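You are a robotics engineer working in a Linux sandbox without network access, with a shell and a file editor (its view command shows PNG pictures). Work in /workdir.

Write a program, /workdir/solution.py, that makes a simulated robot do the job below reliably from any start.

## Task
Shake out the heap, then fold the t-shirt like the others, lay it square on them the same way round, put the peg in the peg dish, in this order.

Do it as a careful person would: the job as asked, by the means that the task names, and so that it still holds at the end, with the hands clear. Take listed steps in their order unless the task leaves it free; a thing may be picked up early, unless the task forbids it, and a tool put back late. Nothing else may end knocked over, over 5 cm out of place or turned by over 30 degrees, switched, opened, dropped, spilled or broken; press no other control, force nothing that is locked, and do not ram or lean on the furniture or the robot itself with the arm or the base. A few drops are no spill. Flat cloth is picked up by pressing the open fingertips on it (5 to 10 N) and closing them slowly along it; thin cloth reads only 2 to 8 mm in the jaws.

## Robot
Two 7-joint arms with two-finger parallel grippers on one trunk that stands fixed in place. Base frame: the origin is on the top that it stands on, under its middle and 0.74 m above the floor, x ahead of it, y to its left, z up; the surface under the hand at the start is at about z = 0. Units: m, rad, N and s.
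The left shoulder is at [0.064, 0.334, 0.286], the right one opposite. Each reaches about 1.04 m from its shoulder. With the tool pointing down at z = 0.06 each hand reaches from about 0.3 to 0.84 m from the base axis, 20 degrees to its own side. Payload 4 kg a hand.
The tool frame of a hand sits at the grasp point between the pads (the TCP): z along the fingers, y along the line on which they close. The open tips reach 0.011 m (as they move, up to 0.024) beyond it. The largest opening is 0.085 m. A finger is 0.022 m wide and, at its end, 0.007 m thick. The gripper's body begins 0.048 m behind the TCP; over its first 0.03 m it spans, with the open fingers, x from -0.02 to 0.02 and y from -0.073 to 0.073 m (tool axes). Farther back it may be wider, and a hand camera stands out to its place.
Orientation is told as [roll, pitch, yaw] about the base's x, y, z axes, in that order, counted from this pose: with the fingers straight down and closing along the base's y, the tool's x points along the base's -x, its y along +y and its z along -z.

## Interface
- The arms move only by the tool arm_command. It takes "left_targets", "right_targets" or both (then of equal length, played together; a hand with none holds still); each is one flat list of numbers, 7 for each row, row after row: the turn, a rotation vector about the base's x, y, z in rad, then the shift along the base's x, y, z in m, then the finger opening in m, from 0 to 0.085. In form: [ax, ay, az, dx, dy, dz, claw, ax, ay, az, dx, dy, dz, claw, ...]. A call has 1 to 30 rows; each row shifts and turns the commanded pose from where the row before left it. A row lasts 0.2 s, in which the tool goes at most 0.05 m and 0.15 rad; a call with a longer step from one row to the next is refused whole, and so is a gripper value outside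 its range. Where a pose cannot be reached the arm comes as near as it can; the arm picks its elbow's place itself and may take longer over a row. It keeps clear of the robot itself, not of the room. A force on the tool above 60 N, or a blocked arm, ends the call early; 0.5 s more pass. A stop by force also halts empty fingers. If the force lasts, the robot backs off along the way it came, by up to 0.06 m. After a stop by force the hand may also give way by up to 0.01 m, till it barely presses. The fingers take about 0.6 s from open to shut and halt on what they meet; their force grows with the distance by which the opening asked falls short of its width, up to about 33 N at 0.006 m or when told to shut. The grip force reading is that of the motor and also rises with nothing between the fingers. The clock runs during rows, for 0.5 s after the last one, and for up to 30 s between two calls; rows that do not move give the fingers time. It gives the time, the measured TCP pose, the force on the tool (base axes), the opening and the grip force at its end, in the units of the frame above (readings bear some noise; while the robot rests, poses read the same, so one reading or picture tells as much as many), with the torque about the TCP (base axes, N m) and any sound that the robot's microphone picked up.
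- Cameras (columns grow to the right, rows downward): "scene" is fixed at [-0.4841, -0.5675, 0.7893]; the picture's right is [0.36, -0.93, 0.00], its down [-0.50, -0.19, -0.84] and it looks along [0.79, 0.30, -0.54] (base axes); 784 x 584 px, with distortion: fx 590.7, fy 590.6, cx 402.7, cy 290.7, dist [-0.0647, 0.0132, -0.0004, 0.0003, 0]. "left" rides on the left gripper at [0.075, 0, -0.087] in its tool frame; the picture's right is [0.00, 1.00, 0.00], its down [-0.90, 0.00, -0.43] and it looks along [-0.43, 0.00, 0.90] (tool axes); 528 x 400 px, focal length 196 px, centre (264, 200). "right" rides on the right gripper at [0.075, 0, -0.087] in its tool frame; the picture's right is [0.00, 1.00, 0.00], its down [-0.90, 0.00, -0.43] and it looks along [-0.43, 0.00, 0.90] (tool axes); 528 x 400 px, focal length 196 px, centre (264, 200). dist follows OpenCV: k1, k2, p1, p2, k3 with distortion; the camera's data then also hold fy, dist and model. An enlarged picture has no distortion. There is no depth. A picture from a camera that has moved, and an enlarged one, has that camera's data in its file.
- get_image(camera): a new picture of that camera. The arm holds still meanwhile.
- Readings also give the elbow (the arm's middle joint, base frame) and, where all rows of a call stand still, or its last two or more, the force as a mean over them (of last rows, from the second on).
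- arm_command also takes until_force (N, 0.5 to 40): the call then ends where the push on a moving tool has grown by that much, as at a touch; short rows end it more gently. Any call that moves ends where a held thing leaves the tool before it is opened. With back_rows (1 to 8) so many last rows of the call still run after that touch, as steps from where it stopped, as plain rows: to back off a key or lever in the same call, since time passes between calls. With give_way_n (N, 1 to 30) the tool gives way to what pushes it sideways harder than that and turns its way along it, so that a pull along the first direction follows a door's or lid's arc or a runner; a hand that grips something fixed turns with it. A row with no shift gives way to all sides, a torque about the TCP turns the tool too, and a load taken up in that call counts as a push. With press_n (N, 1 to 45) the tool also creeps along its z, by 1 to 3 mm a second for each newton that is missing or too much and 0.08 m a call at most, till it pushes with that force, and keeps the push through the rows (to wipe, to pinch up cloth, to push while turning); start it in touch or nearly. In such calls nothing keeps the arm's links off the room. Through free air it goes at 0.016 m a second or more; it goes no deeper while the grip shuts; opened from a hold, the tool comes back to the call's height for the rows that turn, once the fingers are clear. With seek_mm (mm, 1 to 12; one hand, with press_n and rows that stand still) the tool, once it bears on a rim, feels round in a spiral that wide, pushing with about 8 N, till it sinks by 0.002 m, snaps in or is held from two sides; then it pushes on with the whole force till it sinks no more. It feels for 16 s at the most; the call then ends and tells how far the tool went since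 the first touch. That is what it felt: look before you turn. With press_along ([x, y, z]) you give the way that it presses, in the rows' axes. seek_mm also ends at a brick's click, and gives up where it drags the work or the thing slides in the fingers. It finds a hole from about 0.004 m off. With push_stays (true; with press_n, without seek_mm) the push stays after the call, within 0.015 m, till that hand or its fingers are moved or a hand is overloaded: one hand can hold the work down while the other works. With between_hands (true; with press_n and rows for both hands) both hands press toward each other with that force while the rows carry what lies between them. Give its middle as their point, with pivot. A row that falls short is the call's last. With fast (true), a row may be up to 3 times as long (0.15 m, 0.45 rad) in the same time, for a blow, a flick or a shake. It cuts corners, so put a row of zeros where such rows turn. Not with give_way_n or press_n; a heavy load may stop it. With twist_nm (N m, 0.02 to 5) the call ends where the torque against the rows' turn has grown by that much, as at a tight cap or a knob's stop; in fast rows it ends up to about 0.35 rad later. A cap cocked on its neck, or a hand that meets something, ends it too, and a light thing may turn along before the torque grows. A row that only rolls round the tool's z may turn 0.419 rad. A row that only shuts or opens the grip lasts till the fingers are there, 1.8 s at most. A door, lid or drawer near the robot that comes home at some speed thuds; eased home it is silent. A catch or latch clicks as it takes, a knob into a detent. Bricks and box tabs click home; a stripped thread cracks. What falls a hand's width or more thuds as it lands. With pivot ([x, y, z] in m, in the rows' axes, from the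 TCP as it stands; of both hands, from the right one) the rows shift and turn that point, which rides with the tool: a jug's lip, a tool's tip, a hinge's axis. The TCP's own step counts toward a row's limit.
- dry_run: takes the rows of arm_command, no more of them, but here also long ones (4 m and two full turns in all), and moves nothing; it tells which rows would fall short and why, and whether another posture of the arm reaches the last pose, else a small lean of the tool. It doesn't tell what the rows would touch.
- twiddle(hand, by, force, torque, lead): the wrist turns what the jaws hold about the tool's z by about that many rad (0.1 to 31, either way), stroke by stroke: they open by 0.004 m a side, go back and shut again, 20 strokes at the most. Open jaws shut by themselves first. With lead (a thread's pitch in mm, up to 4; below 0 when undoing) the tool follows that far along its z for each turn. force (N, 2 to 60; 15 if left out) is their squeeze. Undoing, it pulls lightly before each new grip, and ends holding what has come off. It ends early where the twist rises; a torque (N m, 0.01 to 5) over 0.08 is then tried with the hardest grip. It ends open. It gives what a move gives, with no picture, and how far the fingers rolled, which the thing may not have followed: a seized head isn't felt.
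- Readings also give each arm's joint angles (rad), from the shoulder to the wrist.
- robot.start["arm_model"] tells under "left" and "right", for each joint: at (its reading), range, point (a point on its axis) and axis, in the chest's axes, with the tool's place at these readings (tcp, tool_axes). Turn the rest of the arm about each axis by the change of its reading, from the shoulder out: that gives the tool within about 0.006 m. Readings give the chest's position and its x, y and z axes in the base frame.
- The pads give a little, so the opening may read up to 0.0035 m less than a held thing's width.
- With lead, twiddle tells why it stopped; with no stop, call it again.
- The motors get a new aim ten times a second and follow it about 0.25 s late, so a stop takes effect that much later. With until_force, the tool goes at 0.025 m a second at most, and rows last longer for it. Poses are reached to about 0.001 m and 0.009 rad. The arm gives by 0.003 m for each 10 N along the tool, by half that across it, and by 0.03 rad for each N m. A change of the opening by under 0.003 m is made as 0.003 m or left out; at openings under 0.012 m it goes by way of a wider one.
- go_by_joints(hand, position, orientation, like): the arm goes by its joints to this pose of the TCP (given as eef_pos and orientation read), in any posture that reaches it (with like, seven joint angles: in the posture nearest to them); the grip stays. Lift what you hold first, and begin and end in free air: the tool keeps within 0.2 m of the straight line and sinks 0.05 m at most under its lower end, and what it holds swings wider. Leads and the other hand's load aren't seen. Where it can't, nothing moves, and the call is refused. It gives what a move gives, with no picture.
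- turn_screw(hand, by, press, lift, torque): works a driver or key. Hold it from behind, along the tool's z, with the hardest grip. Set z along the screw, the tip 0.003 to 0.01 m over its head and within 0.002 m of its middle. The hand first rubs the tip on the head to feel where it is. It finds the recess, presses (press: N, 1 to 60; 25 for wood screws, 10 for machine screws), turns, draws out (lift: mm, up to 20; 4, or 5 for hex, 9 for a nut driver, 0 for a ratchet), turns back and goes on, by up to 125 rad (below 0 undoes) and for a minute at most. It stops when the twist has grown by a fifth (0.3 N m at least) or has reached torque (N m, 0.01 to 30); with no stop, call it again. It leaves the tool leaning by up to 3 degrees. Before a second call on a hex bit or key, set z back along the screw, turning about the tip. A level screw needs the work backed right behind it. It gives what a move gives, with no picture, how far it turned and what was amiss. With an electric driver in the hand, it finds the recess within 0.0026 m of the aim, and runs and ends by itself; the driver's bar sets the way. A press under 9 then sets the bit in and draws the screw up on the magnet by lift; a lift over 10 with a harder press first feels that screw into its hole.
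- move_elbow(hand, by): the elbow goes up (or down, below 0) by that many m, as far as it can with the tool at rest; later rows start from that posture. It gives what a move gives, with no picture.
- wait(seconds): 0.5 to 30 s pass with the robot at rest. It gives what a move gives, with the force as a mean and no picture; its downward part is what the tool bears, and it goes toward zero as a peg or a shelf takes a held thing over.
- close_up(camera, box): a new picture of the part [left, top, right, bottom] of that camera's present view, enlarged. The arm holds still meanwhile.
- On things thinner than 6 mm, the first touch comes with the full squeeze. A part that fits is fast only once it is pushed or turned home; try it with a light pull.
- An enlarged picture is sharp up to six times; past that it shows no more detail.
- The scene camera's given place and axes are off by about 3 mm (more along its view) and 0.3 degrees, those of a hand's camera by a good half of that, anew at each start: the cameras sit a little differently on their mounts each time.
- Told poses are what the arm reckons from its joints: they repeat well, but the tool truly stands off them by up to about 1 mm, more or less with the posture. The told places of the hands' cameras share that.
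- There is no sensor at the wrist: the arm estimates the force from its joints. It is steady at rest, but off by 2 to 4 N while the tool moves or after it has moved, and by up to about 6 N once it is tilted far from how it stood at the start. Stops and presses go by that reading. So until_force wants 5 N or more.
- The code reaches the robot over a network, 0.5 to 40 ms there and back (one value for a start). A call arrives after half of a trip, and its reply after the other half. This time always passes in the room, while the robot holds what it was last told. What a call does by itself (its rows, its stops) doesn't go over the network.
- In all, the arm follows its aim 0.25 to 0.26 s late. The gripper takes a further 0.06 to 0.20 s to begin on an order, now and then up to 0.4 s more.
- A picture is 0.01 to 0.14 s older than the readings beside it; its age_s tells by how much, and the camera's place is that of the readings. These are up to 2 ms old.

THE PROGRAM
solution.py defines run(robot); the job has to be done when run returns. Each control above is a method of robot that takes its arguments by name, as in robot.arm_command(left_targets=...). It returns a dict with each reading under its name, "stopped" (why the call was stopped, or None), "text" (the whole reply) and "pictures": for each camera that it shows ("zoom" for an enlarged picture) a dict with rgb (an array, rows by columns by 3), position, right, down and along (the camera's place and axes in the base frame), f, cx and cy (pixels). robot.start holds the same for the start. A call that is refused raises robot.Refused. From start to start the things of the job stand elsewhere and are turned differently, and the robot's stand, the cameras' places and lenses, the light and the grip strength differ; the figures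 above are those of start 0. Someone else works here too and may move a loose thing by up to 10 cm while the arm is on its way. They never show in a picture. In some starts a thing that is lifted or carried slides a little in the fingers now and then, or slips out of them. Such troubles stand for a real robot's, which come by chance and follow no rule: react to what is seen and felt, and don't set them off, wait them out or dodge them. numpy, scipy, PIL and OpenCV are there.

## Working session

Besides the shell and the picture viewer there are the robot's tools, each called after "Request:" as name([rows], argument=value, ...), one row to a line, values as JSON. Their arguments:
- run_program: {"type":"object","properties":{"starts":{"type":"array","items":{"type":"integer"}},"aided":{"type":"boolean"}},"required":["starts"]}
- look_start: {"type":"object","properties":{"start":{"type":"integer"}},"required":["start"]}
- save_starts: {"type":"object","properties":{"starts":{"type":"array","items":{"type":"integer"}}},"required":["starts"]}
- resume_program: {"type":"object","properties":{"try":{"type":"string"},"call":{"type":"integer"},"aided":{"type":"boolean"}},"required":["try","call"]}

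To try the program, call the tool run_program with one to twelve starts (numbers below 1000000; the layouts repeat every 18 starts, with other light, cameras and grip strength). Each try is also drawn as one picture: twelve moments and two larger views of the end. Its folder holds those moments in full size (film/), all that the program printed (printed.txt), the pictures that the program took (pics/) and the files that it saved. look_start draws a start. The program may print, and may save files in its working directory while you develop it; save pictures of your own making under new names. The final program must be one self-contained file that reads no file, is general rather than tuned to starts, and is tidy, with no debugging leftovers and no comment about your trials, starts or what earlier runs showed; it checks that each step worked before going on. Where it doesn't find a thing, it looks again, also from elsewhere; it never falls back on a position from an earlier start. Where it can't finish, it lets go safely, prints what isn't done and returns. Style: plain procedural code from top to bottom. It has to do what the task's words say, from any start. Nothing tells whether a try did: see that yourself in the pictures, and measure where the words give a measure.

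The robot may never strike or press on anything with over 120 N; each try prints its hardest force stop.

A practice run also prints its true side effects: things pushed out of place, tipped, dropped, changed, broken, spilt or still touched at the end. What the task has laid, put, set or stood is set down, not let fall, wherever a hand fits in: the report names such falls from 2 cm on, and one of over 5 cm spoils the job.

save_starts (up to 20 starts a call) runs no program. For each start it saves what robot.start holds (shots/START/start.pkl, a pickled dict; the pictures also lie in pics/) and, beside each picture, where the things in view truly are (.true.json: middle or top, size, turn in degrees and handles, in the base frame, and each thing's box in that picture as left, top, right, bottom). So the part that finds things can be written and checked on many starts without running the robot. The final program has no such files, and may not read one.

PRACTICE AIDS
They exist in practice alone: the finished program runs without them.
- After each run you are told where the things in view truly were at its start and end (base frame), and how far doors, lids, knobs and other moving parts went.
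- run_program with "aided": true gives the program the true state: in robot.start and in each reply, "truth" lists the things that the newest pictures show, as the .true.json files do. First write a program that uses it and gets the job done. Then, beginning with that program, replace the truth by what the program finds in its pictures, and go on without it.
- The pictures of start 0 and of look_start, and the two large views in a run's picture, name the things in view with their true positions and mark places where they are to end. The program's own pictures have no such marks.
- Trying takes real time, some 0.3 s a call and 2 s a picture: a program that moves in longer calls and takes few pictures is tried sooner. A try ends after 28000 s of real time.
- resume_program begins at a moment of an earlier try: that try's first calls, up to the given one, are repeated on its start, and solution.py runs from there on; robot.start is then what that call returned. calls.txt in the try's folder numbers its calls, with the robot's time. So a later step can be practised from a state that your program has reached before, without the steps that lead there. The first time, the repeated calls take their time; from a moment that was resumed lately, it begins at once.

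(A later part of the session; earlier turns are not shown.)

```bash
cd /workdir && cat src/b_vision* src/c_unfold*
```

```text
# ---------------------------------------------------------------- pictures
# Plans are pictures redrawn as seen from straight above: columns run along x, rows along y.

CELL = 0.002
PLAN_ORIGIN = np.array([-0.25, -1.0])
PLAN_SIZE = (550, 800)
PLAN_X, PLAN_Y = np.meshgrid(*(PLAN_ORIGIN[k] + CELL * np.arange(PLAN_SIZE[k]) for k in (0, 1)))


def camera_matrix(picture):
    right, down, along = (np.array(picture[key]) for key in ('right', 'down', 'along'))
    return np.array([picture['f'] * right + (picture['cx'] - 0.5) * along,
                     picture['f'] * down + (picture['cy'] - 0.5) * along, along])


def project(picture, points):
    pixels = (np.asarray(points) - picture['position']) @ camera_matrix(picture).T
    return pixels[..., :2] / np.maximum(pixels[..., 2:], 1e-3)


def table_grey(picture):
    pixels = picture['rgb'][::6, ::6].reshape(-1, 3).astype(np.float32)
    greys = pixels[(pixels.min(1) > 50) & (np.ptp(pixels, axis=1) < 0.27 * pixels.max(1))]
    return np.median(greys, axis=0) if len(greys) > 100 else np.full(3, 130, np.float32)


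def plan_view(picture, z):
    cells = np.array([[CELL, 0, 0], [0, CELL, 0], np.r_[PLAN_ORIGIN, z] - picture['position']]).T
    warp = camera_matrix(picture) @ cells
    rgb = cv2.GaussianBlur(picture['rgb'] * (130 / picture.get('grey', table_grey(picture))), (0, 0), 0.7)
    rgb = cv2.warpPerspective(rgb, warp, PLAN_SIZE, flags=cv2.INTER_LINEAR | cv2.WARP_INVERSE_MAP)
    rgb[warp[2, 0] * np.arange(PLAN_SIZE[0]) + warp[2, 1] * np.arange(PLAN_SIZE[1])[:, None] + warp[2, 2] < 0.01] = 0
    return rgb


def photograph(hand):
    return state['robot'].get_image(camera=hand)['pictures'][hand]


def enlarge(hand, picture, points):
    """A sharper picture of the part of the view that holds the points of the table."""
    pixels = project(picture, np.c_[points, np.zeros(len(points))])
    size = np.array(picture['rgb'].shape[1::-1])
    half = size * np.clip(((np.ptp(pixels, axis=0) + 24) / size).max(), 0.18, 1) / 2
    middle = np.clip((pixels.min(0) + pixels.max(0)) / 2, half, size - half)
    box = np.r_[middle - half, middle + half].round().astype(int).tolist()
    return dict(state['robot'].close_up(camera=hand, box=box)['pictures']['zoom'], grey=table_grey(picture))


def colour_mask(rgb, colour):
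    red, green, blue = cv2.split(rgb)
    total = red + green + blue + 30
    if colour == 'blue':
        return (blue - red > 0.1 * total) & (blue > green)
    if colour == 'green':
        return (green - red > 0.08 * total) & (green > blue)
    if colour == 'red':
        return (red - green > 0.13 * total) & (green - blue < 0.08 * total)
    return (green - blue > 0.1 * total) & (red > green)


def grown(mask, cells):
    return cv2.dilate(mask.astype(np.uint8), np.ones((2 * cells + 1,) * 2, np.uint8)) > 0


def largest_blob(mask):
    """The largest patch of a mask, with its holes filled."""
    mask = cv2.morphologyEx(mask.astype(np.uint8), cv2.MORPH_OPEN, np.ones((3, 3), np.uint8))
    outlines = cv2.findContours(mask, cv2.RETR_EXTERNAL, cv2.CHAIN_APPROX_NONE)[0]
    blob = np.zeros_like(mask)
    if outlines:
        cv2.drawContours(blob, [max(outlines, key=cv2.contourArea)], -1, 1, -1)
    return blob > 0


def points_of(mask):
    return np.c_[PLAN_X[mask], PLAN_Y[mask]]


def box_of(points):
    """Middle, long axis, length and width of the smallest rectangle round the points."""
    corners = cv2.boxPoints(cv2.minAreaRect((1000 * points).astype(np.float32))).astype(float) / 1000
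    long, short = sorted((corners[1] - corners[0], corners[2] - corners[1]), key=np.linalg.norm, reverse=True)
    return corners.mean(0), unit(long), np.linalg.norm(long), np.linalg.norm(short)


def end_of(cloth, direction, radius=0.045):
    """The middle of the cloth that lies farthest in a direction."""
    return cloth[np.linalg.norm(cloth - cloth[np.argmax(cloth @ direction)], axis=1) < radius].mean(0)


def outline_of(mask):
    """The border of a patch, anticlockwise, with a point every cell's width."""
    border = max(cv2.findContours(mask.astype(np.uint8), cv2.RETR_EXTERNAL, cv2.CHAIN_APPROX_NONE)[0], key=len)
    border = gaussian_filter1d(border[::-1, 0] * CELL + PLAN_ORIGIN, 1.5, axis=0, mode='wrap')
    run = np.r_[0, np.cumsum(np.linalg.norm(np.diff(border, axis=0), axis=1))]
    return np.stack([np.interp(np.arange(0, run[-1], CELL), run, column) for column in border.T], 1)


def turns_of(border, steps):
    """How much a border turns outward within so many steps either way."""
    before, after = border - np.roll(border, steps, 0), np.roll(border, -steps, 0) - border
    return np.arctan2(before[:, 0] * after[:, 1] - before[:, 1] * after[:, 0], (before * after).sum(1))


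def corners_of(border, steps, least):
    turn = turns_of(border, steps)
    return np.flatnonzero((turn > least) & (turn >= maximum_filter1d(turn, 2 * steps + 1, mode='wrap')))


def find_room_corner(picture):
    """Where the green mat of the next bench meets the back wall; the shelf and the side wall are reckoned from it."""
    mat = points_of(largest_blob(colour_mask(plan_view(picture, 0), 'green')))
    if len(mat) < 500:
        return None
    edge = np.percentile(mat[:, 1], 0.5) - 0.005
    return np.array([mat[mat[:, 1] < edge + 0.025, 0].max(), edge])


# ---------------------------------------------------------------- reading the shirt
# Places on the shirt are [down, sideways] from the middle between the two tips of its collar.

SHIRT_LENGTH, COLLAR_HALF, BODY_HALF, SLEEVE_REACH = 0.68, 0.073, 0.238, 0.355
FOLDED_HALF, FOLDED_LENGTH, PILE_HALF, PILE_TOP = 0.135, 0.36, 0.143, 0.043
SHOULDER_LINE, HEM_LINE, INSET = 0.084, 0.128, 0.014


def on_table(collar, places):
    middle, down = collar
    return middle + np.asarray(places) @ np.array([down, across(down)])


def on_shirt(collar, points):
    middle, down = collar
    return (points - middle) @ np.array([down, across(down)]).T


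def find_collar(border):
    """The shallow arc between two sharp tips: its middle and the way down the shirt, or None."""
    best, collar = 1.15, None
    tips, sharp, wide = corners_of(border, 6, 0.5), turns_of(border, 6), turns_of(border, 22)
    for first in tips:
        for last in tips:
            steps = (last - first) % len(border)
            width = np.linalg.norm(border[last] - border[first])
            if not (60 < steps < 100 and width > 0.11):
                continue
            guess = (border[first] + border[last]) / 2, across(unit(border[last] - border[first]))
            down, sideways = on_shirt(guess, np.roll(border, -first, 0)[:steps + 1]).T
            arc = 1 - (2 * sideways / width) ** 2
            depth = down @ arc / (arc @ arc)
            excess = [np.std(down - depth * arc) / 0.005, abs(steps * CELL - 0.154) / 0.02, 1 - depth / 0.014,
                      (0.95 - sharp[[first, last]].min()) / 0.35, (wide[[first, last]].max() - 1.2) / 0.3]
            misfit = np.linalg.norm(np.maximum(excess, 0))
            if misfit < best:
                best, collar = misfit, guess
    return collar


def find_half_collar(border, expected):
    """The collar, told from one sharp tip with the arc on one side and the straight shoulder on the other; or None.

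    Where it is expected at the left end of the cloth, a rougher match will do there."""
    best, collar = 1, None
    sharp, wide = turns_of(border, 6), turns_of(border, 22)
    for tip in corners_of(border, 6, 0.9):
        for side in (1, -1):
            walk = np.roll((border - border[tip])[::side], -tip if side > 0 else tip + 1, 0)
            along = unit(walk[65] - walk[14])
            ahead, inward = (walk @ np.array([along, side * across(along)]).T).T
            near, far = np.arctan2(inward[[-10, -30]], -ahead[[-10, -30]])
            excess = [np.ptp(inward[14:65]) / 0.006, (inward[14] - 0.0065) / 0.006, (near - 0.93) / 0.4,
                      (wide[tip] - 0.9) / 0.55, max(far - near + 0.15, 0) / 0.2, max(1.2 - sharp[tip], 0) / 0.35]
            down = 0.3 * along + 0.954 * side * across(along)
            likely = expected and side > 0 and down[1] < -0.9 and border[tip, 1] > border[:, 1].max() - 0.05
            misfit = np.linalg.norm(excess) / (1.8 if likely else 1)
            if misfit < best:
                best, collar = misfit, (border[tip] + side * COLLAR_HALF * across(down), down)
    return collar


def seam_depths(picture, lines):
    """For each of a set of lines on the cloth, 1 mm apart, how much darker it is all along than the cloth beside it."""
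    blue = cv2.GaussianBlur(picture['rgb'][..., 2].astype(np.float32), (0, 0), 0.6)
    pixels = project(picture, np.dstack([lines, 0 * lines[..., 0] + 0.005])).astype(np.float32)
    levels = np.log(cv2.remap(blue, pixels[..., 0], pixels[..., 1], cv2.INTER_LINEAR) + 1)
    return np.pad((levels[:-12] + levels[12:]) / 2 - levels[6:-6], ((6, 6), (0, 0)))


def shows_neckline(picture, collar):
    """Whether the deep seam of the front neckline is seen on the side nearer the robot."""
    share = np.linspace(0.35, 0.8, 40)
    sideways = -0.088 * share - np.arange(-0.02, 0.0205, 0.001)[:, None]
    curves = [np.dstack([drop * (1 - share ** 2) + 0 * sideways, sideways]) for drop in np.arange(0.08, 0.126, 0.005)]
    return np.percentile([seam_depths(picture, on_table(collar, curve)) for curve in curves], 25, axis=2).max() > 0.003


def find_flap(picture, mask, tip, shoulder):
    """For a shirt folded from a shoulder to a tip of its hem: the other corner of the hem, if that half lies on top.

    Its side seam then shows as a dark straight line."""
    inner = ~grown(~mask, 4)
    best, corner = 0.037, None
    for angle in heading(shoulder - tip) + np.radians(np.arange(30, 70, 1.5)):
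        way = np.array([np.cos(angle), np.sin(angle)])
        corners = tip + np.outer(np.arange(0.335, 0.525, 0.001), way)
        lines = corners[:, None] - np.outer(np.linspace(0.03, 0.25, 45), across(way))
        columns, rows = np.clip((lines - PLAN_ORIGIN) / CELL, 0, np.array(PLAN_SIZE) - 1).astype(int).transpose(2, 0, 1)
        depths = gaussian_filter1d(seam_depths(picture, lines) * inner[rows, columns], 1.5, axis=1)
        depths = np.percentile(maximum_filter1d(depths, 5, axis=0), 25, axis=1)
        if depths.max() > best:
            best, corner = depths.max(), corners[depths.argmax()]
    log('SEE flap', round(best, 3))
    return corner


def inside(border, index):
    """The spot to pinch at a point of the border."""
    edge = np.roll(border, -index, 0)
    return edge[0] + INSET * across(unit(edge[8] - edge[-8]))


def bare_hem(border, collar, index, flap):
    """A spot on the hem of the upper flap that has nothing of the shirt under it, or None."""
    edge = np.roll(border, -index, 0)[::-1][:300]
    way = unit(edge[0] - flap)
    step = np.argmin(np.abs((edge[:250] - flap) @ way - 0.105))
    crooked = np.ptp((edge[max(step - 60, 0):step + 20] - flap) @ across(way))
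    log('SEE bare', on_shirt(collar, edge[step]), on_shirt(collar, flap), round(crooked, 3))
    if on_shirt(collar, np.array([edge[step], flap]))[:, 1].max() < -0.295 and crooked < 0.016:
        return inside(border, index - step)
    return None


def find_hem_corner(border, collar):
    """The corner of the hem on the side nearer the robot, as an index into the border; or None."""
    best, found = 1, None
    for index in corners_of(border, 12, 0.8):
        down, sideways = on_shirt(collar, border[index])
        longer = np.hypot(down, sideways) - np.hypot(SHIRT_LENGTH, BODY_HALF)
        askew = np.arctan2(-sideways, down) - np.arctan2(BODY_HALF, SHIRT_LENGTH)
        misfit = np.hypot((longer + 0.03) / 0.085, (askew - 0.05) / 0.28)
        if misfit < best:
            best, found = misfit, index
    return found


def square_hem(border, collar, index):
    """Where the line to pinch meets a hem that lies flat and single from its corner, or None."""
    hem = np.roll(border, -index, 0)
    seam = hem[::-1]
    along_hem, along_seam = unit(hem[80] - hem[10]), unit(seam[120] - seam[10])
    crooked = np.abs((hem[10:80] - hem[10]) @ across(along_hem)).max()
    if crooked > 0.012 or abs(along_hem @ along_seam) > 0.22 or along_seam @ collar[1] > -0.97:
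        return None
    inward = np.abs((hem[:80] - seam[25:120].mean(0)) @ across(along_seam))
    return hem[np.argmin(np.abs(inward - BODY_HALF + HEM_LINE))] + INSET * along_seam


def along_shoulder(border, collar, side, distance):
    """Just inside the upper edge of a shoulder or sleeve, so far from the tip of the collar."""
    tip = np.argmin(np.linalg.norm(border - on_table(collar, [0, side * COLLAR_HALF]), axis=1))
    return inside(border, tip - side * round(distance / CELL))


def loose_corners(border, cloth):
    """Spots just inside the corners of the cloth; the near and square ones, likely of the hem, come first."""
    found = []
    for index in corners_of(border, 22, 1.0):
        walk = np.roll(border, -index, 0) - border[index]
        crooked = max(np.abs(leg @ across(unit(leg[-1]))).max() for leg in (walk[:95], walk[:-95:-1]))
        misfit = crooked / 0.02 + abs(unit(walk[95]) @ unit(walk[-95]))
        spot = cloth[np.linalg.norm(cloth - border[index], axis=1) < 0.045].mean(0)
        found.append((min(misfit, 1.6) + 4 * spot[0] + 3 * max(spot[1] - work_middle(), 0), spot))
    return [spot for _, spot in sorted(found, key=lambda entry: entry[0])]


def folded_shape(border, collar):
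    """For a shirt with both sides folded in: its axis and length, and how far it is off a neat band."""
    down, sideways = on_shirt(collar, border).T
    length = np.percentile(down[np.abs(sideways) < 0.1], 90)
    edges = [(down > 0.08) & (down < length - 0.04) & (side * sideways > 0) for side in (1, -1)]
    if length < 0.25 or min(edge.sum() for edge in edges) < 40:
        return collar, length, 1
    slope, offset = np.mean([np.polyfit(down[edge], sideways[edge], 1) for edge in edges], 0)
    axis = on_table(collar, [0, offset]), unit(collar[1] + slope * across(collar[1]))
    down, sideways = on_shirt(axis, border).T
    flaw = max(np.abs(np.abs(sideways[edges[0] | edges[1]]) - PILE_HALF).max(), abs(offset), -down.min())
    return axis, np.median(down[(np.abs(sideways) < 0.11) & (down > 0.15)]), flaw


def edges_at(axis, border, down):
    """How far sideways the two edges of a folded shirt lie, so far down from its collar."""
    places = on_shirt(axis, border)
    sideways = places[np.abs(places[:, 0] - down) < 0.015, 1]
    return np.array([sideways.min(), sideways.max()])


def stack_mask(picture, z):
    """The patch of cloth on the tray."""
    return largest_blob(colour_mask(plan_view(picture, z), 'blue') & (PLAN_Y < SHOULDER['right'][1] - 0.04))


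def find_logo(picture, z, mask):
    logo = points_of(largest_blob(colour_mask(plan_view(picture, z), 'yellow') & grown(mask, 8)))
    return logo.mean(0) if len(logo) > 150 else None


def find_pile(picture):
    """The folded shirts beside the right arm: their axis and length. The logo tells which way they lie."""
    mask = stack_mask(picture, PILE_TOP - 0.008)
    logo = find_logo(picture, PILE_TOP, mask)
    if mask.sum() * CELL ** 2 < 0.06 or logo is None:
        raise Setback('the pile is not in sight')
    state['tray'] = points_of(mask).max(0) + [0.025, 0.028]
    middle, down, length, _ = box_of(points_of(mask))
    down = down * np.sign((logo - middle) @ across(down))
    return (middle - down * length / 2, down), length


def find_peg_and_dish(picture):
    """The boxes round the red peg and the yellow dish; None for one that is not seen whole."""
    boxes = []
    for colour, z, least, most in (('red', 0.012, 0.06, 0.1), ('yellow', 0.028, 0.11, 0.16)):
        points = points_of(largest_blob(colour_mask(plan_view(picture, z), colour) & (PLAN_Y < work_middle() + 0.1)))
        box = box_of(points) if len(points) > 100 else None
        boxes.append(box if box and least < box[2] < most else None)
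    return boxes


def lies_in(peg, dish):
    ends = on_shirt(dish[:2], on_table(peg[:2], [[-peg[2] / 2, 0], [peg[2] / 2, 0]]))
    return (np.abs(ends) < np.array(dish[2:]) / 2).all()

# ---------------------------------------------------------------- handling cloth

def shelf_edge():
    return state['corner'][1] - 0.255


def work_middle():
    """The y of the middle of the free table between the shelf and the tray."""
    return state['corner'][1] - 0.58


def parked(hand):
    if hand == 'left':
        return to([0.19, min(shelf_edge() - 0.11, 0.12), 0.38], yaw=2.0, lean=(-0.25, 0.2), grip=OPEN, firm=STEADY)
    return to([0.3, -0.6, 0.4], yaw=2.4, grip=OPEN, firm=STEADY)


def settle_left_elbow():
    """Swing the elbow of the parked left arm back to the side away from the shelf, if it has drifted."""
    least = 1.35 if state['corner'][0] < 0.71 else 0.3
    if not least < state['reply']['left_joint angles'][0] < 2.15:
        take_posture('left', parked('left'), [1.74, 0.26, 0.97, 1.49, -0.24, 1.83, 0.36])


def on_tray(x, y, margin=0.0):
    return (x < state['tray'][0] + margin) & (y < state['tray'][1] + margin)


def beside_shelf(point):
    """Where a hand can come down or go up on its way to or from a point of the table."""
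    return [point[0], min(point[1], shelf_edge() - 0.1)]


def shirt_mask(picture, z=0.005):
    wall, edge = state['corner']
    rgb = plan_view(picture, z)
    cloth = colour_mask(rgb, 'blue') | grown(colour_mask(rgb, 'yellow'), 1) & (PLAN_Y > state['tray'][1])
    return largest_blob(cloth & ~on_tray(PLAN_X - 0.02, PLAN_Y) & (PLAN_Y < edge) & (PLAN_X > wall - 0.8))


def rising(hand):
    """A waypoint clear of the table, of the shelf and of the foot of the other arm."""
    x, y, z = state[hand][:3]
    if hand == 'left' and y < SHOULDER['right'][1] + 0.1 and x < 0.24:
        return to([0.34, y], z=max(z, 0.2), lean=None)
    return to(beside_shelf([x, y]), z=max(z, 0.16), lean=None)


def overview():
    """Look down on the free table with the right hand's camera."""
    view = to([0.33, work_middle(), 0.5], yaw=np.pi, lean=(0.14, 0), grip=OPEN, firm=AIMED)
    state['elbow']['right'] = 0
    move(left=[rising('left'), parked('left')], right=[rising('right'), view], speed=0.7)
    settle_left_elbow()
    if abs(state['reply']['right_joint angles'][0] - 0.3) > 1.3:
        take_posture('right', view, [0.65, 0.05, 0, 1.25, 0, 1.8, -0.62])
    return photograph('right')


def tip_reach(opening):
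    """How far the fingertips stand beyond the TCP."""
    return 0.0571 * np.sqrt(1 - ((opening / 2 - 0.005) / 0.0571) ** 2) - 0.0328


def pinch(spots, opening=0.06, floor=0.0, leans=None, anchors=None):
    """Press the open fingertips on flat cloth and close them slowly along it. spots: hand -> (point, yaw).

    With anchors, the fingertip on that side of each hand stays where it is and the other one does all the travel."""
    points = {}
    for hand, (point, yaw) in spots.items():
        tips = point + np.outer([-1, 1], [-np.sin(yaw), np.cos(yaw)]) * opening / 2
        if floor < PILE_TOP and on_tray(*tips.T, 0.015).any():
            raise Setback('the spot to pinch lies too near the tray')
        lean, firmness = (leans[hand], AIMED) if leans else ((0, 0), STEADY)
        points[hand] = [to(beside_shelf(point), z=floor + 0.15, yaw=yaw, lean=lean, grip=opening, firm=firmness),
                        to(point, z=floor + 0.06, lean=lean, firm=PINCH), to(z=floor + 0.035, lean=lean, firm=PINCH)]
    paths = extend(route(speed=[0.7, 0.4, 0.15], **points), np.zeros((3, 3)))
    for path in paths.values():
        lean = np.linalg.norm(path[-1, 3:5])
        path[-3:, 2] = floor + tip_reach(opening) * np.cos(lean) + 0.011 * np.sin(lean) + np.array([0.004, 0, 0])
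    play(paths)
    grips = np.r_[np.arange(opening - 0.012, 0.011, -0.012), 0, 0, 0, 0]
    rises = np.diff(tip_reach(np.r_[opening, opening, grips[:-1]]))
    rises[-4:] = [0.0006, -0.0012, 0.0012, 0.0012]
    paths = extend(staying(*spots), np.outer(rises, [0, 0, 1]), grips)
    for hand, way in (anchors or {}).items():
        paths[hand][1:, :2] += np.outer((opening - np.maximum(grips, 0.014)) / 2, way)
    try:
        play(paths)
    except Setback:  # the robot may take the easing of the fingertips for a lost grip
        reached = max(state['reply'][hand + '_grip_width'] for hand in spots)
        play({hand: path[path[:, 6] < reached] for hand, path in paths.items()})
    check_holds(*spots)


def let_go(*hands):
    if not hands:
        return
    paths = extend(staying(*hands), np.outer([0.001, 0.001, 0.001], [0, 0, 1]), 0.05)
    for hand, path in paths.items():
        back = turn_of(path[-1]).apply([0, 0, 0.025])[0]
        paths[hand] = extend({hand: path}, [back, back])[hand]
    play(paths)


def shaken(paths, times=2):
    return extend(paths, np.outer([0, -0.09] + [0.09, -0.09] * times + [0.05, 0.04, 0], [0, 0, 1]))


def take_heap():
    """Take the crumpled shirt by its top with the right hand."""
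    for height in (0.095, 0.05, 0):
        cloth = points_of(shirt_mask(overview(), 0.05))
        if len(cloth) < 1000:
            raise Setback('the shirt is not in sight')
        point = cloth[np.argmin(np.linalg.norm(cloth - cloth.mean(0), axis=1))]
        yaw = jaw_yaw('right', point, across(point - SHOULDER['right'][:2]))
        if height == 0:
            return pinch({'right': (point, yaw)})
        paths = route(right=[to(point, z=0.2, yaw=yaw, firm=STEADY), to(z=height, firm=PINCH)], speed=[0.7, 0.3])
        play(extend(paths, np.outer([0, 0.001, 0.001, 0.001, 0.001], [0, 0, 1]), [OPEN, 0, 0, 0, 0]))
        if holds('right'):
            return


def take_lowest_tip(hand, longest):
    """Shake the shirt from one hand, trail its lowest end on the table and pinch that with the other hand.

    Returns the length of the cloth between the two grips."""
    free, side, middle = OTHER[hand], 1 if hand == 'left' else -1, work_middle()
    start = np.array([0.47, middle - 0.13 * side])
    end = np.array([0.27, middle + 0.22]) if hand == 'left' else np.array([0.36, middle - 0.27])
    way = unit(end - start)
    yaw = heading(start - SHOULDER[hand][:2]) + np.pi
    halfway = (np.array(beside_shelf(state[hand])) + start) / 2
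    waypoints = {hand: [rising(hand), to(halfway, z=0.45, yaw=yaw), to(start, z=longest + 0.1)],
                 free: [rising(free), parked(free), parked(free)]}
    paths = route(speed=0.55, **waypoints)
    shake = shaken({hand: paths[hand]})[hand]
    play({hand: shake, free: extend(paths, np.zeros((len(shake) - len(paths[free]), 3)))[free]})
    check_holds(hand)
    if free == 'left':
        settle_left_elbow()
    low = longest - np.linalg.norm(end - start)
    view = start + 0.05 * way + 0.1 * unit(SHOULDER[free][:2] - start)
    outward = unit(view - SHOULDER[free][:2])
    view = to(view, z=0.36, yaw=heading(outward) + np.pi, lean=0.3 * outward, firm=STEADY)
    waypoints = {hand: [to(z=longest), to((start + end) / 2, z=(longest + low) / 2), to(end, z=low, firm=(1, 1, 2))],
                 free: [parked(free), parked(free), view]}
    move(speed=[0.25, 0.35, 0.35], **waypoints)
    while True:
        cloth = points_of(shirt_mask(photograph(free)))
        behind = (end - cloth) @ way
        if len(cloth) > 200 and behind.max() > 0.13:
            break
        if state[hand][2] < 0.1:
            raise Setback('no end of the shirt trails on the table')
        end = end + 0.06 * way
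        move(speed=0.3, **{hand: [to(end, z=max(state[hand][2] - 0.17, 0.06), lean=None, firm=STEADY)]})
    tip = end_of(cloth, -way)
    length = 0.73 * state[hand][2] + np.linalg.norm(tip - end)
    pinch({free: (tip, jaw_yaw(free, tip, across(way)))})
    return length


def carry(span, stations, speed, ahead=0.0, lower=0.0):
    """Poses that take the edge held between the hands, kept along y, through stations of the left hand.

    The right hand may keep ahead of the left one and, high up, lower than it; it never overstretches the cloth."""
    turned = state['right'][5] + np.pi / 2 - heading(state['left'] - state['right'])
    yaws = {'left': np.pi / 2, 'right': np.pi / 2 if turned < np.pi + 0.4 else 1.5 * np.pi}
    waypoints = {}
    for hand in HANDS:
        waypoints[hand] = []
        for x, y, z in stations:
            if hand == 'right':
                x, y, z = max(x + ahead, np.interp(z, [0.4, 0.6], [0.18, 0.33])), y - span, z - lower * (z > 0.15)
            waypoints[hand].append(to([x, y, z], yaw=yaws[hand], firm=LOOSE if z > 0.1 else STEADY))
        if state['left'][2] < 0.1:
            waypoints[hand].insert(0, rising(hand))
    paths = route(speed=speed, **waypoints)
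    left, right = ((paths[hand] - lean_shift(paths[hand]))[:, :3] for hand in HANDS)
    paths['right'][:, 1] += np.maximum(np.linalg.norm(left - right, axis=1) - span - 0.005, 0)
    return paths


def lay_out(span, depth, spare=0.0, lower=0.0):
    """Shake the shirt stretched between the hands and draw it out over the table, away from the robot.

    A spare width of cloth next to the hands is folded back on top; what still does not fit is tucked under in front."""
    far = min(state['corner'][0] - 0.08, 0.61)
    near = max(far + spare - depth - 0.02, 0.14)
    tucked = max(depth + near - far - spare, 0)
    high = shelf_edge() - 0.03
    low = max(work_middle() - (0.28 if span < 0.65 else 0.31) + span, high)
    hanging = [(0.26, high - 0.04, depth * 0.7 + 0.1), (near + tucked + 0.01, high, depth + 0.1)]
    play(shaken(carry(span, hanging, 0.45, lower=lower), 2 if spare else 1))
    check_holds(*HANDS)
    top = near + depth - tucked
    stations = [(near + tucked, high, depth + 0.01), (near, high, depth - tucked), (top - 0.25, high, 0.25),
                (far - 0.02, (2 * low + high) / 3, 0.04 + spare), (far - spare, low, 0.03)]
    play(carry(span, stations, 0.3, lower=lower))
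    check_holds(*HANDS)
    let_go(*HANDS)


def draw_out(hand, longest):
    """Change hands to the lowest tip till the grips lie far apart, then lay the shirt out between them."""
    state['layings'] = 0
    for attempt in range(4):
        length = take_lowest_tip(hand, longest)
        if longest > 0.7 and length > 0.57:
            break
        let_go(hand)
        hand, longest = OTHER[hand], 0.78
    log('SEE length', length)
    lay_out(min(length + 0.01, 0.77), 0.45)


def pinch_pair(left, right, opening=0.06):
    """Pinch a spot with each hand, the jaws travelling across the line between them."""
    pinch({'left': (left, jaw_yaw('left', left, across(left - right), np.pi / 2)),
           'right': (right, jaw_yaw('right', right, across(left - right)))}, opening)


def lay_open(shoulder, hem, span, beyond=0.0):
    """Lift the shirt by a line along one side, so far beyond the fold line, and lay it out again, which turns it over.

    The hem is held lower than the shoulder, so that its hanging corner swings clear of the tray."""
    state['layings'] += 1
    pinch_pair(shoulder, hem)
    lay_out(span, FOLDED_HALF + beyond + SLEEVE_REACH, beyond, 0.04)


def hang_again(hand, spot):
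    pinch({hand: (spot, jaw_yaw(hand, spot, across(spot - SHOULDER[hand][:2])))})
    draw_out(hand, 0.78)
```

View /workdir/v/a.png

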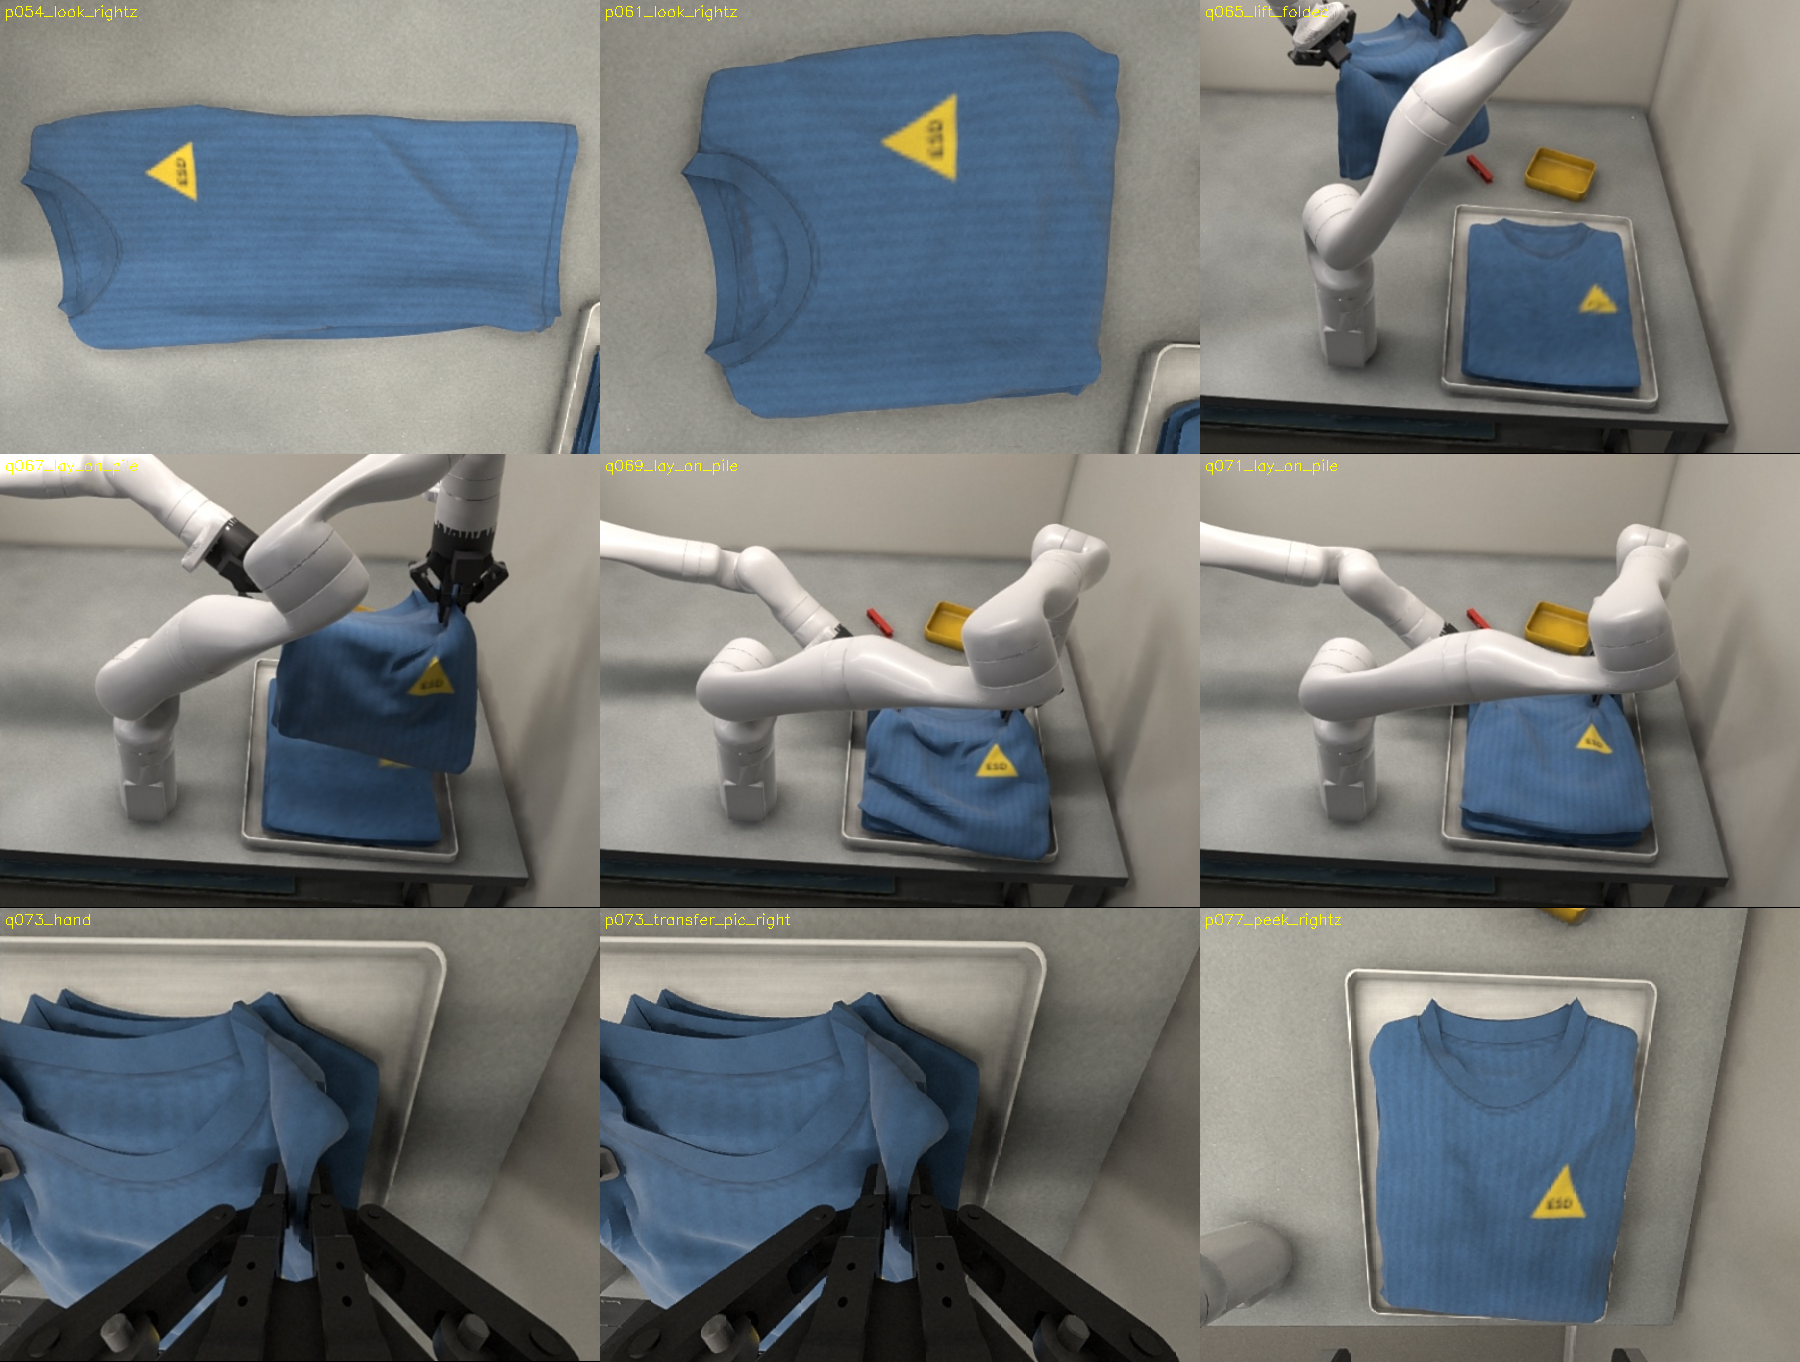

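```bash
cd /workdir && cat dev/g3.py && cat dev/hook.py && cat dev/main2.py && cat dev/x.sh mk.sh dev/m3.sh dev/m4.sh; ls runs | tail -30 | tr '\n' ' '
```

```text
exec(open('/workdir/dev/ev.py').read())
import re
log=lambda *a:None
def wrinkles(p,axis,z):
    down,side=np.meshgrid(np.arange(-0.03,0.4,0.001),np.arange(-0.19,0.19,0.001),indexing='ij')
    pts=on_table(axis,np.dstack([down,side])); px=project(p,np.dstack([pts,0*down+z])).astype('f4')
    rgb=cv2.remap(p['rgb'].astype('f4'),px[...,0],px[...,1],cv2.INTER_LINEAR)
    ok=~grown(~colour_mask(cv2.GaussianBlur(rgb,(0,0),1),'blue'),4)
    lv=np.log(rgb[...,2]+1); b=lambda s:cv2.GaussianBlur(lv*ok,(0,0),s)/(cv2.GaussianBlur(ok.astype('f4'),(0,0),s)+1e-3)
    dark=(b(12)-b(2.5))*ok
    reg=(down>0.125)&(down<0.33)&(np.abs(side)<0.115)
    return rgb,dark,reg
ims=[]
for f in sorted(glob.glob('/workdir/runs/02[789]*/p*square_on_pile_right*.pkl')+glob.glob('/workdir/runs/02[8]*/p*peek_rightz.pkl')+glob.glob('/workdir/runs/03*/p*square_on_pile_rightz.pkl')+glob.glob('/workdir/runs/03*/p*peek_rightz.pkl')):
    R=os.path.dirname(f); ps=sorted(glob.glob(R+'/p*view_tray_right.pkl'))
    pl=load(ps[0] if 'start23' not in f and '031' not in f else '/workdir/runs/030_start90/p003_view_tray_right.pkl')
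    axis=find_pile(pl)[0] if 'start23' not in f else (np.array([0.352,-0.59]),np.array([-0.998,-0.059]))
    rgb,dark,reg=wrinkles(load(f),axis,0.06)
    print(f[14:],[(dark[reg]>t).sum() for t in (0.03,0.05,0.07,0.1)],dark[reg].max().round(2))
    a=np.clip(rgb*1.4,0,255).astype('u1'); d=np.dstack([np.clip(dark*2000,0,255)]*3).astype('u1'); d[~reg,0]=60
    cv2.putText(a,f[14:30],(2,12),0,0.5,(255,0,0)); ims.append(np.hstack([a,d]))
sheet(ims,3,'/workdir/v/a.png',620)
# ---- development harness
import time, pickle, os, re, sys, traceback
np.set_printoptions(precision=3, suppress=True, linewidth=220)
DEV = dict(n=0, t0=time.time(), cpu=time.process_time())
START = int(re.findall(r'start(\d+)', os.getcwd())[0]) if re.findall(r'start(\d+)', os.getcwd()) else -1
def log(*a):
    with open('log.txt', 'a') as f: f.write(' '.join(str(x) for x in a) + '\n')
def where():
    return '>'.join(f.name for f in traceback.extract_stack() if (f.name in globals() or f.name == 'call') and f.name not in ('where', 'run', 'main', 'play', 'move'))
class Spy:
    def __init__(self, robot): self.robot = robot; self.start = robot.start; self.Refused = robot.Refused
    def __getattr__(self, name):
        def call(**kw):
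            cpu = time.process_time() - DEV['cpu']
            r = getattr(self.robot, name)(**kw); DEV['n'] += 1; n = DEV['n']
            head = f"#{n} [{time.time()-DEV['t0']:.0f}s t={r.get('t', 0):.1f} cpu={cpu:.2f}] {name} {where()[:-5]}"
            T = next((t for t in r.get('truth') or [] if isinstance(t, dict) and 'lies_open' in t), None)
            if name in ('get_image', 'close_up'):
                log(head, *(['\n     T', {k: v for k, v in T.items() if k not in ('box', 'name', 'corners')}] if T else []))
                p = r['pictures']['zoom' if name == 'close_up' else kw['camera']]
                pickle.dump(dict(p, truth=T, corner=state['corner'], poses={h: state[h].copy() for h in HANDS}), open(f"p{n:03d}_{('x>x>'+where()).split('>')[-3]}_{kw['camera']}{'z' if name == 'close_up' else ''}.pkl", 'wb'))
            elif 'left_eef_pos' in r:
                hs = [h for h in HANDS if h + '_targets' in kw or kw.get('hand') == h]
                rows = len(kw.get(hs[0] + '_targets', [])) // 7 if hs else 0
                log(head, f"rows={rows} stop={r['stopped']}", *[f"\n     {h[0]} {np.array(r[h+'_eef_pos'])} o={Rotation.from_euler('xyz', r[h+'_orientation']).apply([0,0,-1])[:2].round(2)} F={r[h+'_wrist_force']} w={r[h+'_grip_width']} f={r[h+'_finger_force']} q={np.round(r[h+'_joint angles'], 2)}" for h in hs])
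                for k, v in r.items():
                    if k not in ('stopped', 'text', 't', 'truth', 'pictures') and not k.startswith(('left_', 'right_', 'chest')) and 'allow a turn' not in k: log('     !!', k, v)
            pickle.dump({k: v for k, v in state.items() if k not in ('robot', 'reply')}, open(f's{n:03d}.st', 'wb'))
            DEV['cpu'] = time.process_time()
            if name == 'arm_command' and DEV.get('snap') and re.search(DEV['snap'], where()):
                DEV['n'] += 1; p = self.robot.get_image(camera='scene')['pictures']['scene']
                cv2.imwrite(f"q{n:03d}_{where().split('>')[-2]}.jpg", p['rgb'][..., ::-1])
                pickle.dump({k: v for k, v in state.items() if k not in ('robot', 'reply')}, open(f's{n+1:03d}.st', 'wb'))
            return r
        return call
def restore(robot, folder, n):
    state.update(pickle.load(open(f'/workdir/runs/{folder}/s{n:03d}.st', 'rb')), robot=robot); DEV['n'] = n
    r = robot.start if 'left_joint angles' in robot.start else robot.wait(seconds=0.5)
    take_reading(r)
print = log
def take_reading(reply, inner=take_reading):
    inner(reply)
    pickle.dump({k: v for k, v in state.items() if k not in ('robot', 'reply')}, open(f"s{DEV['n']:03d}.st", 'wb'))
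class Stop(Exception): pass
def run(robot):
    try: main(Spy(robot))
    except Exception: log('EXC', traceback.format_exc())
def timed(name, limit):
    inner = globals()[name]
    def outer(*a, **k):
        if state['reply']['t'] > limit: raise Stop('NOT SQ TIME')
        return inner(*a, **k)
    globals()[name] = outer
def main(robot):
    for name, limit in (('hang_again', 190), ('take_heap', 190), ('lay_open', 240), ('take_off_pile', 0)): timed(name, limit)
    DEV['snap'] = 'lay_on_pile>call|lift_folded>call'
    begin(robot)
    try:
        if keep_at(stack_shirt, 25): log('STACKED')
    except Stop as e:
        log(str(e))
#!/bin/bash
cd /workdir; ./mk.sh src/a_motion.py src/b_vision.py src/c_unfold.py src/d_fold.py src/f_job.py dev/hook.py dev/$1.py; echo "VAR = ${2:-0}" >> solution.py
#!/bin/bash
cat "$@" > /workdir/solution.py
for n in $1; do python dev/m3.py $n $2; echo == $n; grep -A20 EXC /tmp/mock/log.txt; grep -E "KNOT|BAD|!! ok|^#.*arm_command" /tmp/mock/log.txt | sed "s/'err': 0.0, //g; s/\[[0-9]*s t=.*arm_command//; s/stop=None//; s/[{}':]//g" | awk '/!!/{printf "%s",$0; next}{printf "\n%s",$0}' | sed 's/  */ /g' | grep -E "${3:-.}" | cut -c1-170; done
for n in $1; do python dev/m4.py $n $2; echo == $n; grep -A20 EXC /tmp/mock/log.txt; grep -E "KNOT|BAD|!! ok|^#.*arm_command" /tmp/mock/log.txt | sed "s/'err': 0.0, //g; s/\[[0-9]*s t=.*arm_command//; s/stop=None//; s/[{}':]//g" | awk '/!!/{printf "%s",$0; next}{printf "\n%s",$0}' | sed 's/  */ /g' | grep -E "${3:-.}" | grep -v -E "begin" | cut -c1-190; done
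027_start59 027_start60 027_start62 027_start63 027_start64 027_start69 027_start70 027_start71 028_start23 029_start72 029_start73 029_start74 029_start77 029_start78 029_start79 029_start81 029_start82 029_start85 029_start86 029_start88 029_start89 030_start107 030_start90 030_start91 030_start92 030_start98 030_start99 031_start90 032_start90 033_start90 
```

View /workdir/runs/033_start90/film.png

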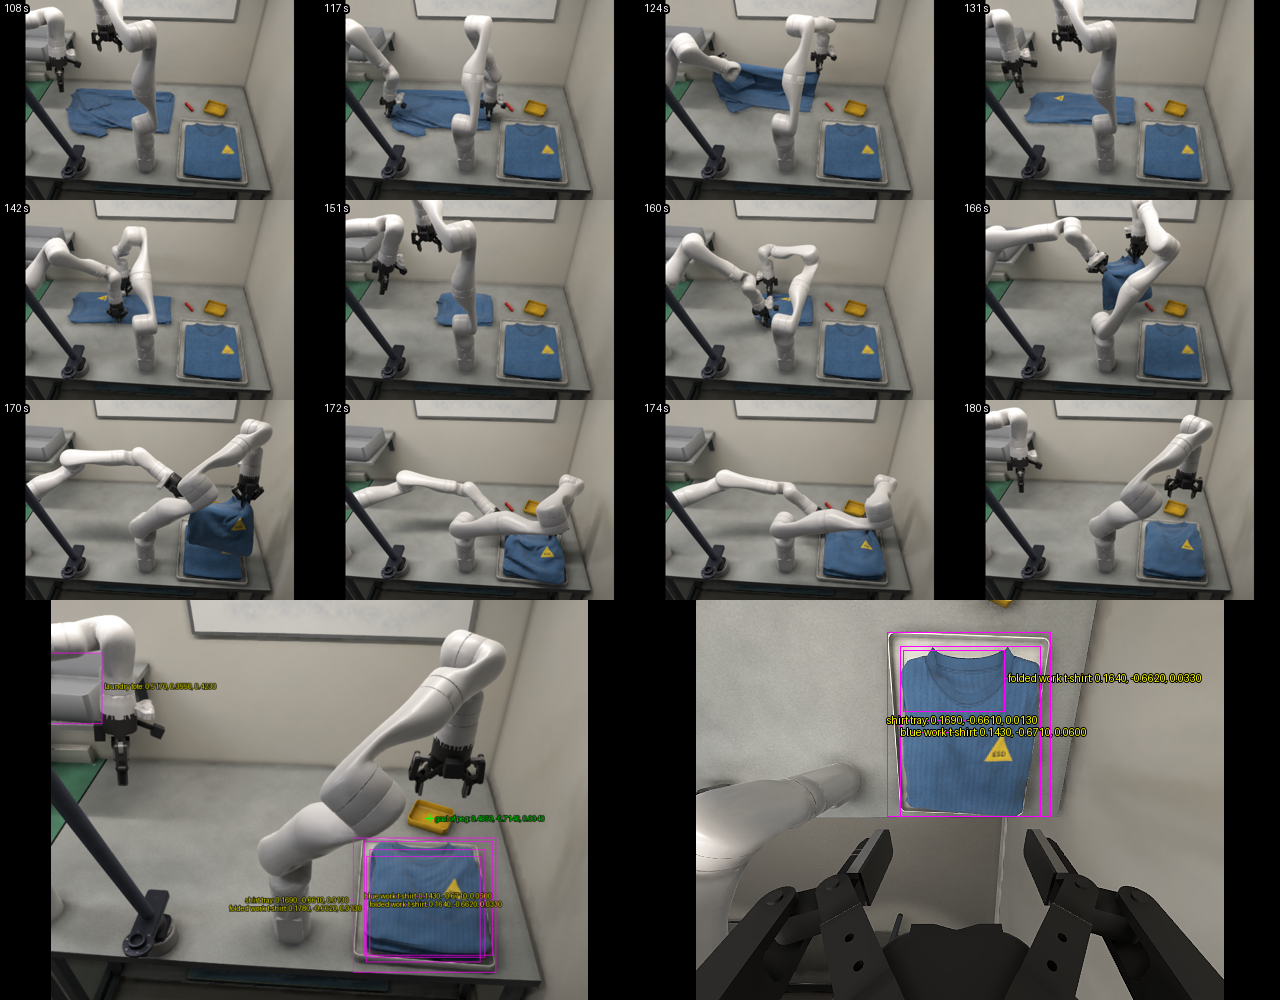

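```bash
cd /workdir && sed -i "s/'031' not in f else/not re.search('03[123]',f) else/" dev/g3.py && python dev/g3.py
```

```text
027_start63/p103_square_on_pile_rightz.pkl [np.int64(4409), np.int64(2303), np.int64(1460), np.int64(590)] 0.17
027_start63/p110_square_on_pile_rightz.pkl [np.int64(6765), np.int64(4311), np.int64(2516), np.int64(1415)] 0.28
027_start63/p117_square_on_pile_rightz.pkl [np.int64(7827), np.int64(4328), np.int64(2304), np.int64(910)] 0.16
027_start69/p109_square_on_pile_rightz.pkl [np.int64(8115), np.int64(4337), np.int64(2075), np.int64(477)] 0.22
027_start69/p116_square_on_pile_rightz.pkl [np.int64(8867), np.int64(6471), np.int64(4633), np.int64(2803)] 0.33
027_start70/p103_square_on_pile_rightz.pkl [np.int64(5108), np.int64(2825), np.int64(2169), np.int64(1242)] 0.19
028_start23/p076_peek_rightz.pkl [np.int64(5319), np.int64(2224), np.int64(885), np.int64(302)] 0.14
029_start78/p112_square_on_pile_rightz.pkl [np.int64(5344), np.int64(2713), np.int64(1980), np.int64(1471)] 0.27
029_start82/p098_square_on_pile_rightz.pkl [np.int64(8954), np.int64(5851), np.int64(3930), np.int64(1814)] 0.22
030_start90/p078_square_on_pile_rightz.pkl [np.int64(5491), np.int64(2927), np.int64(1731), np.int64(679)] 0.17
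030_start99/p097_square_on_pile_rightz.pkl [np.int64(6465), np.int64(3419), np.int64(2016), np.int64(943)] 0.27
030_start99/p104_square_on_pile_rightz.pkl [np.int64(5809), np.int64(3164), np.int64(1811), np.int64(789)] 0.18
031_start90/p076_peek_rightz.pkl [np.int64(7125), np.int64(4312), np.int64(3072), np.int64(1956)] 0.32
032_start90/p077_peek_rightz.pkl [np.int64(5781), np.int64(3085), np.int64(2049), np.int64(1166)] 0.24
033_start90/p077_peek_rightz.pkl [np.int64(3608), np.int64(899), np.int64(209), np.int64(0)] 0.09
```

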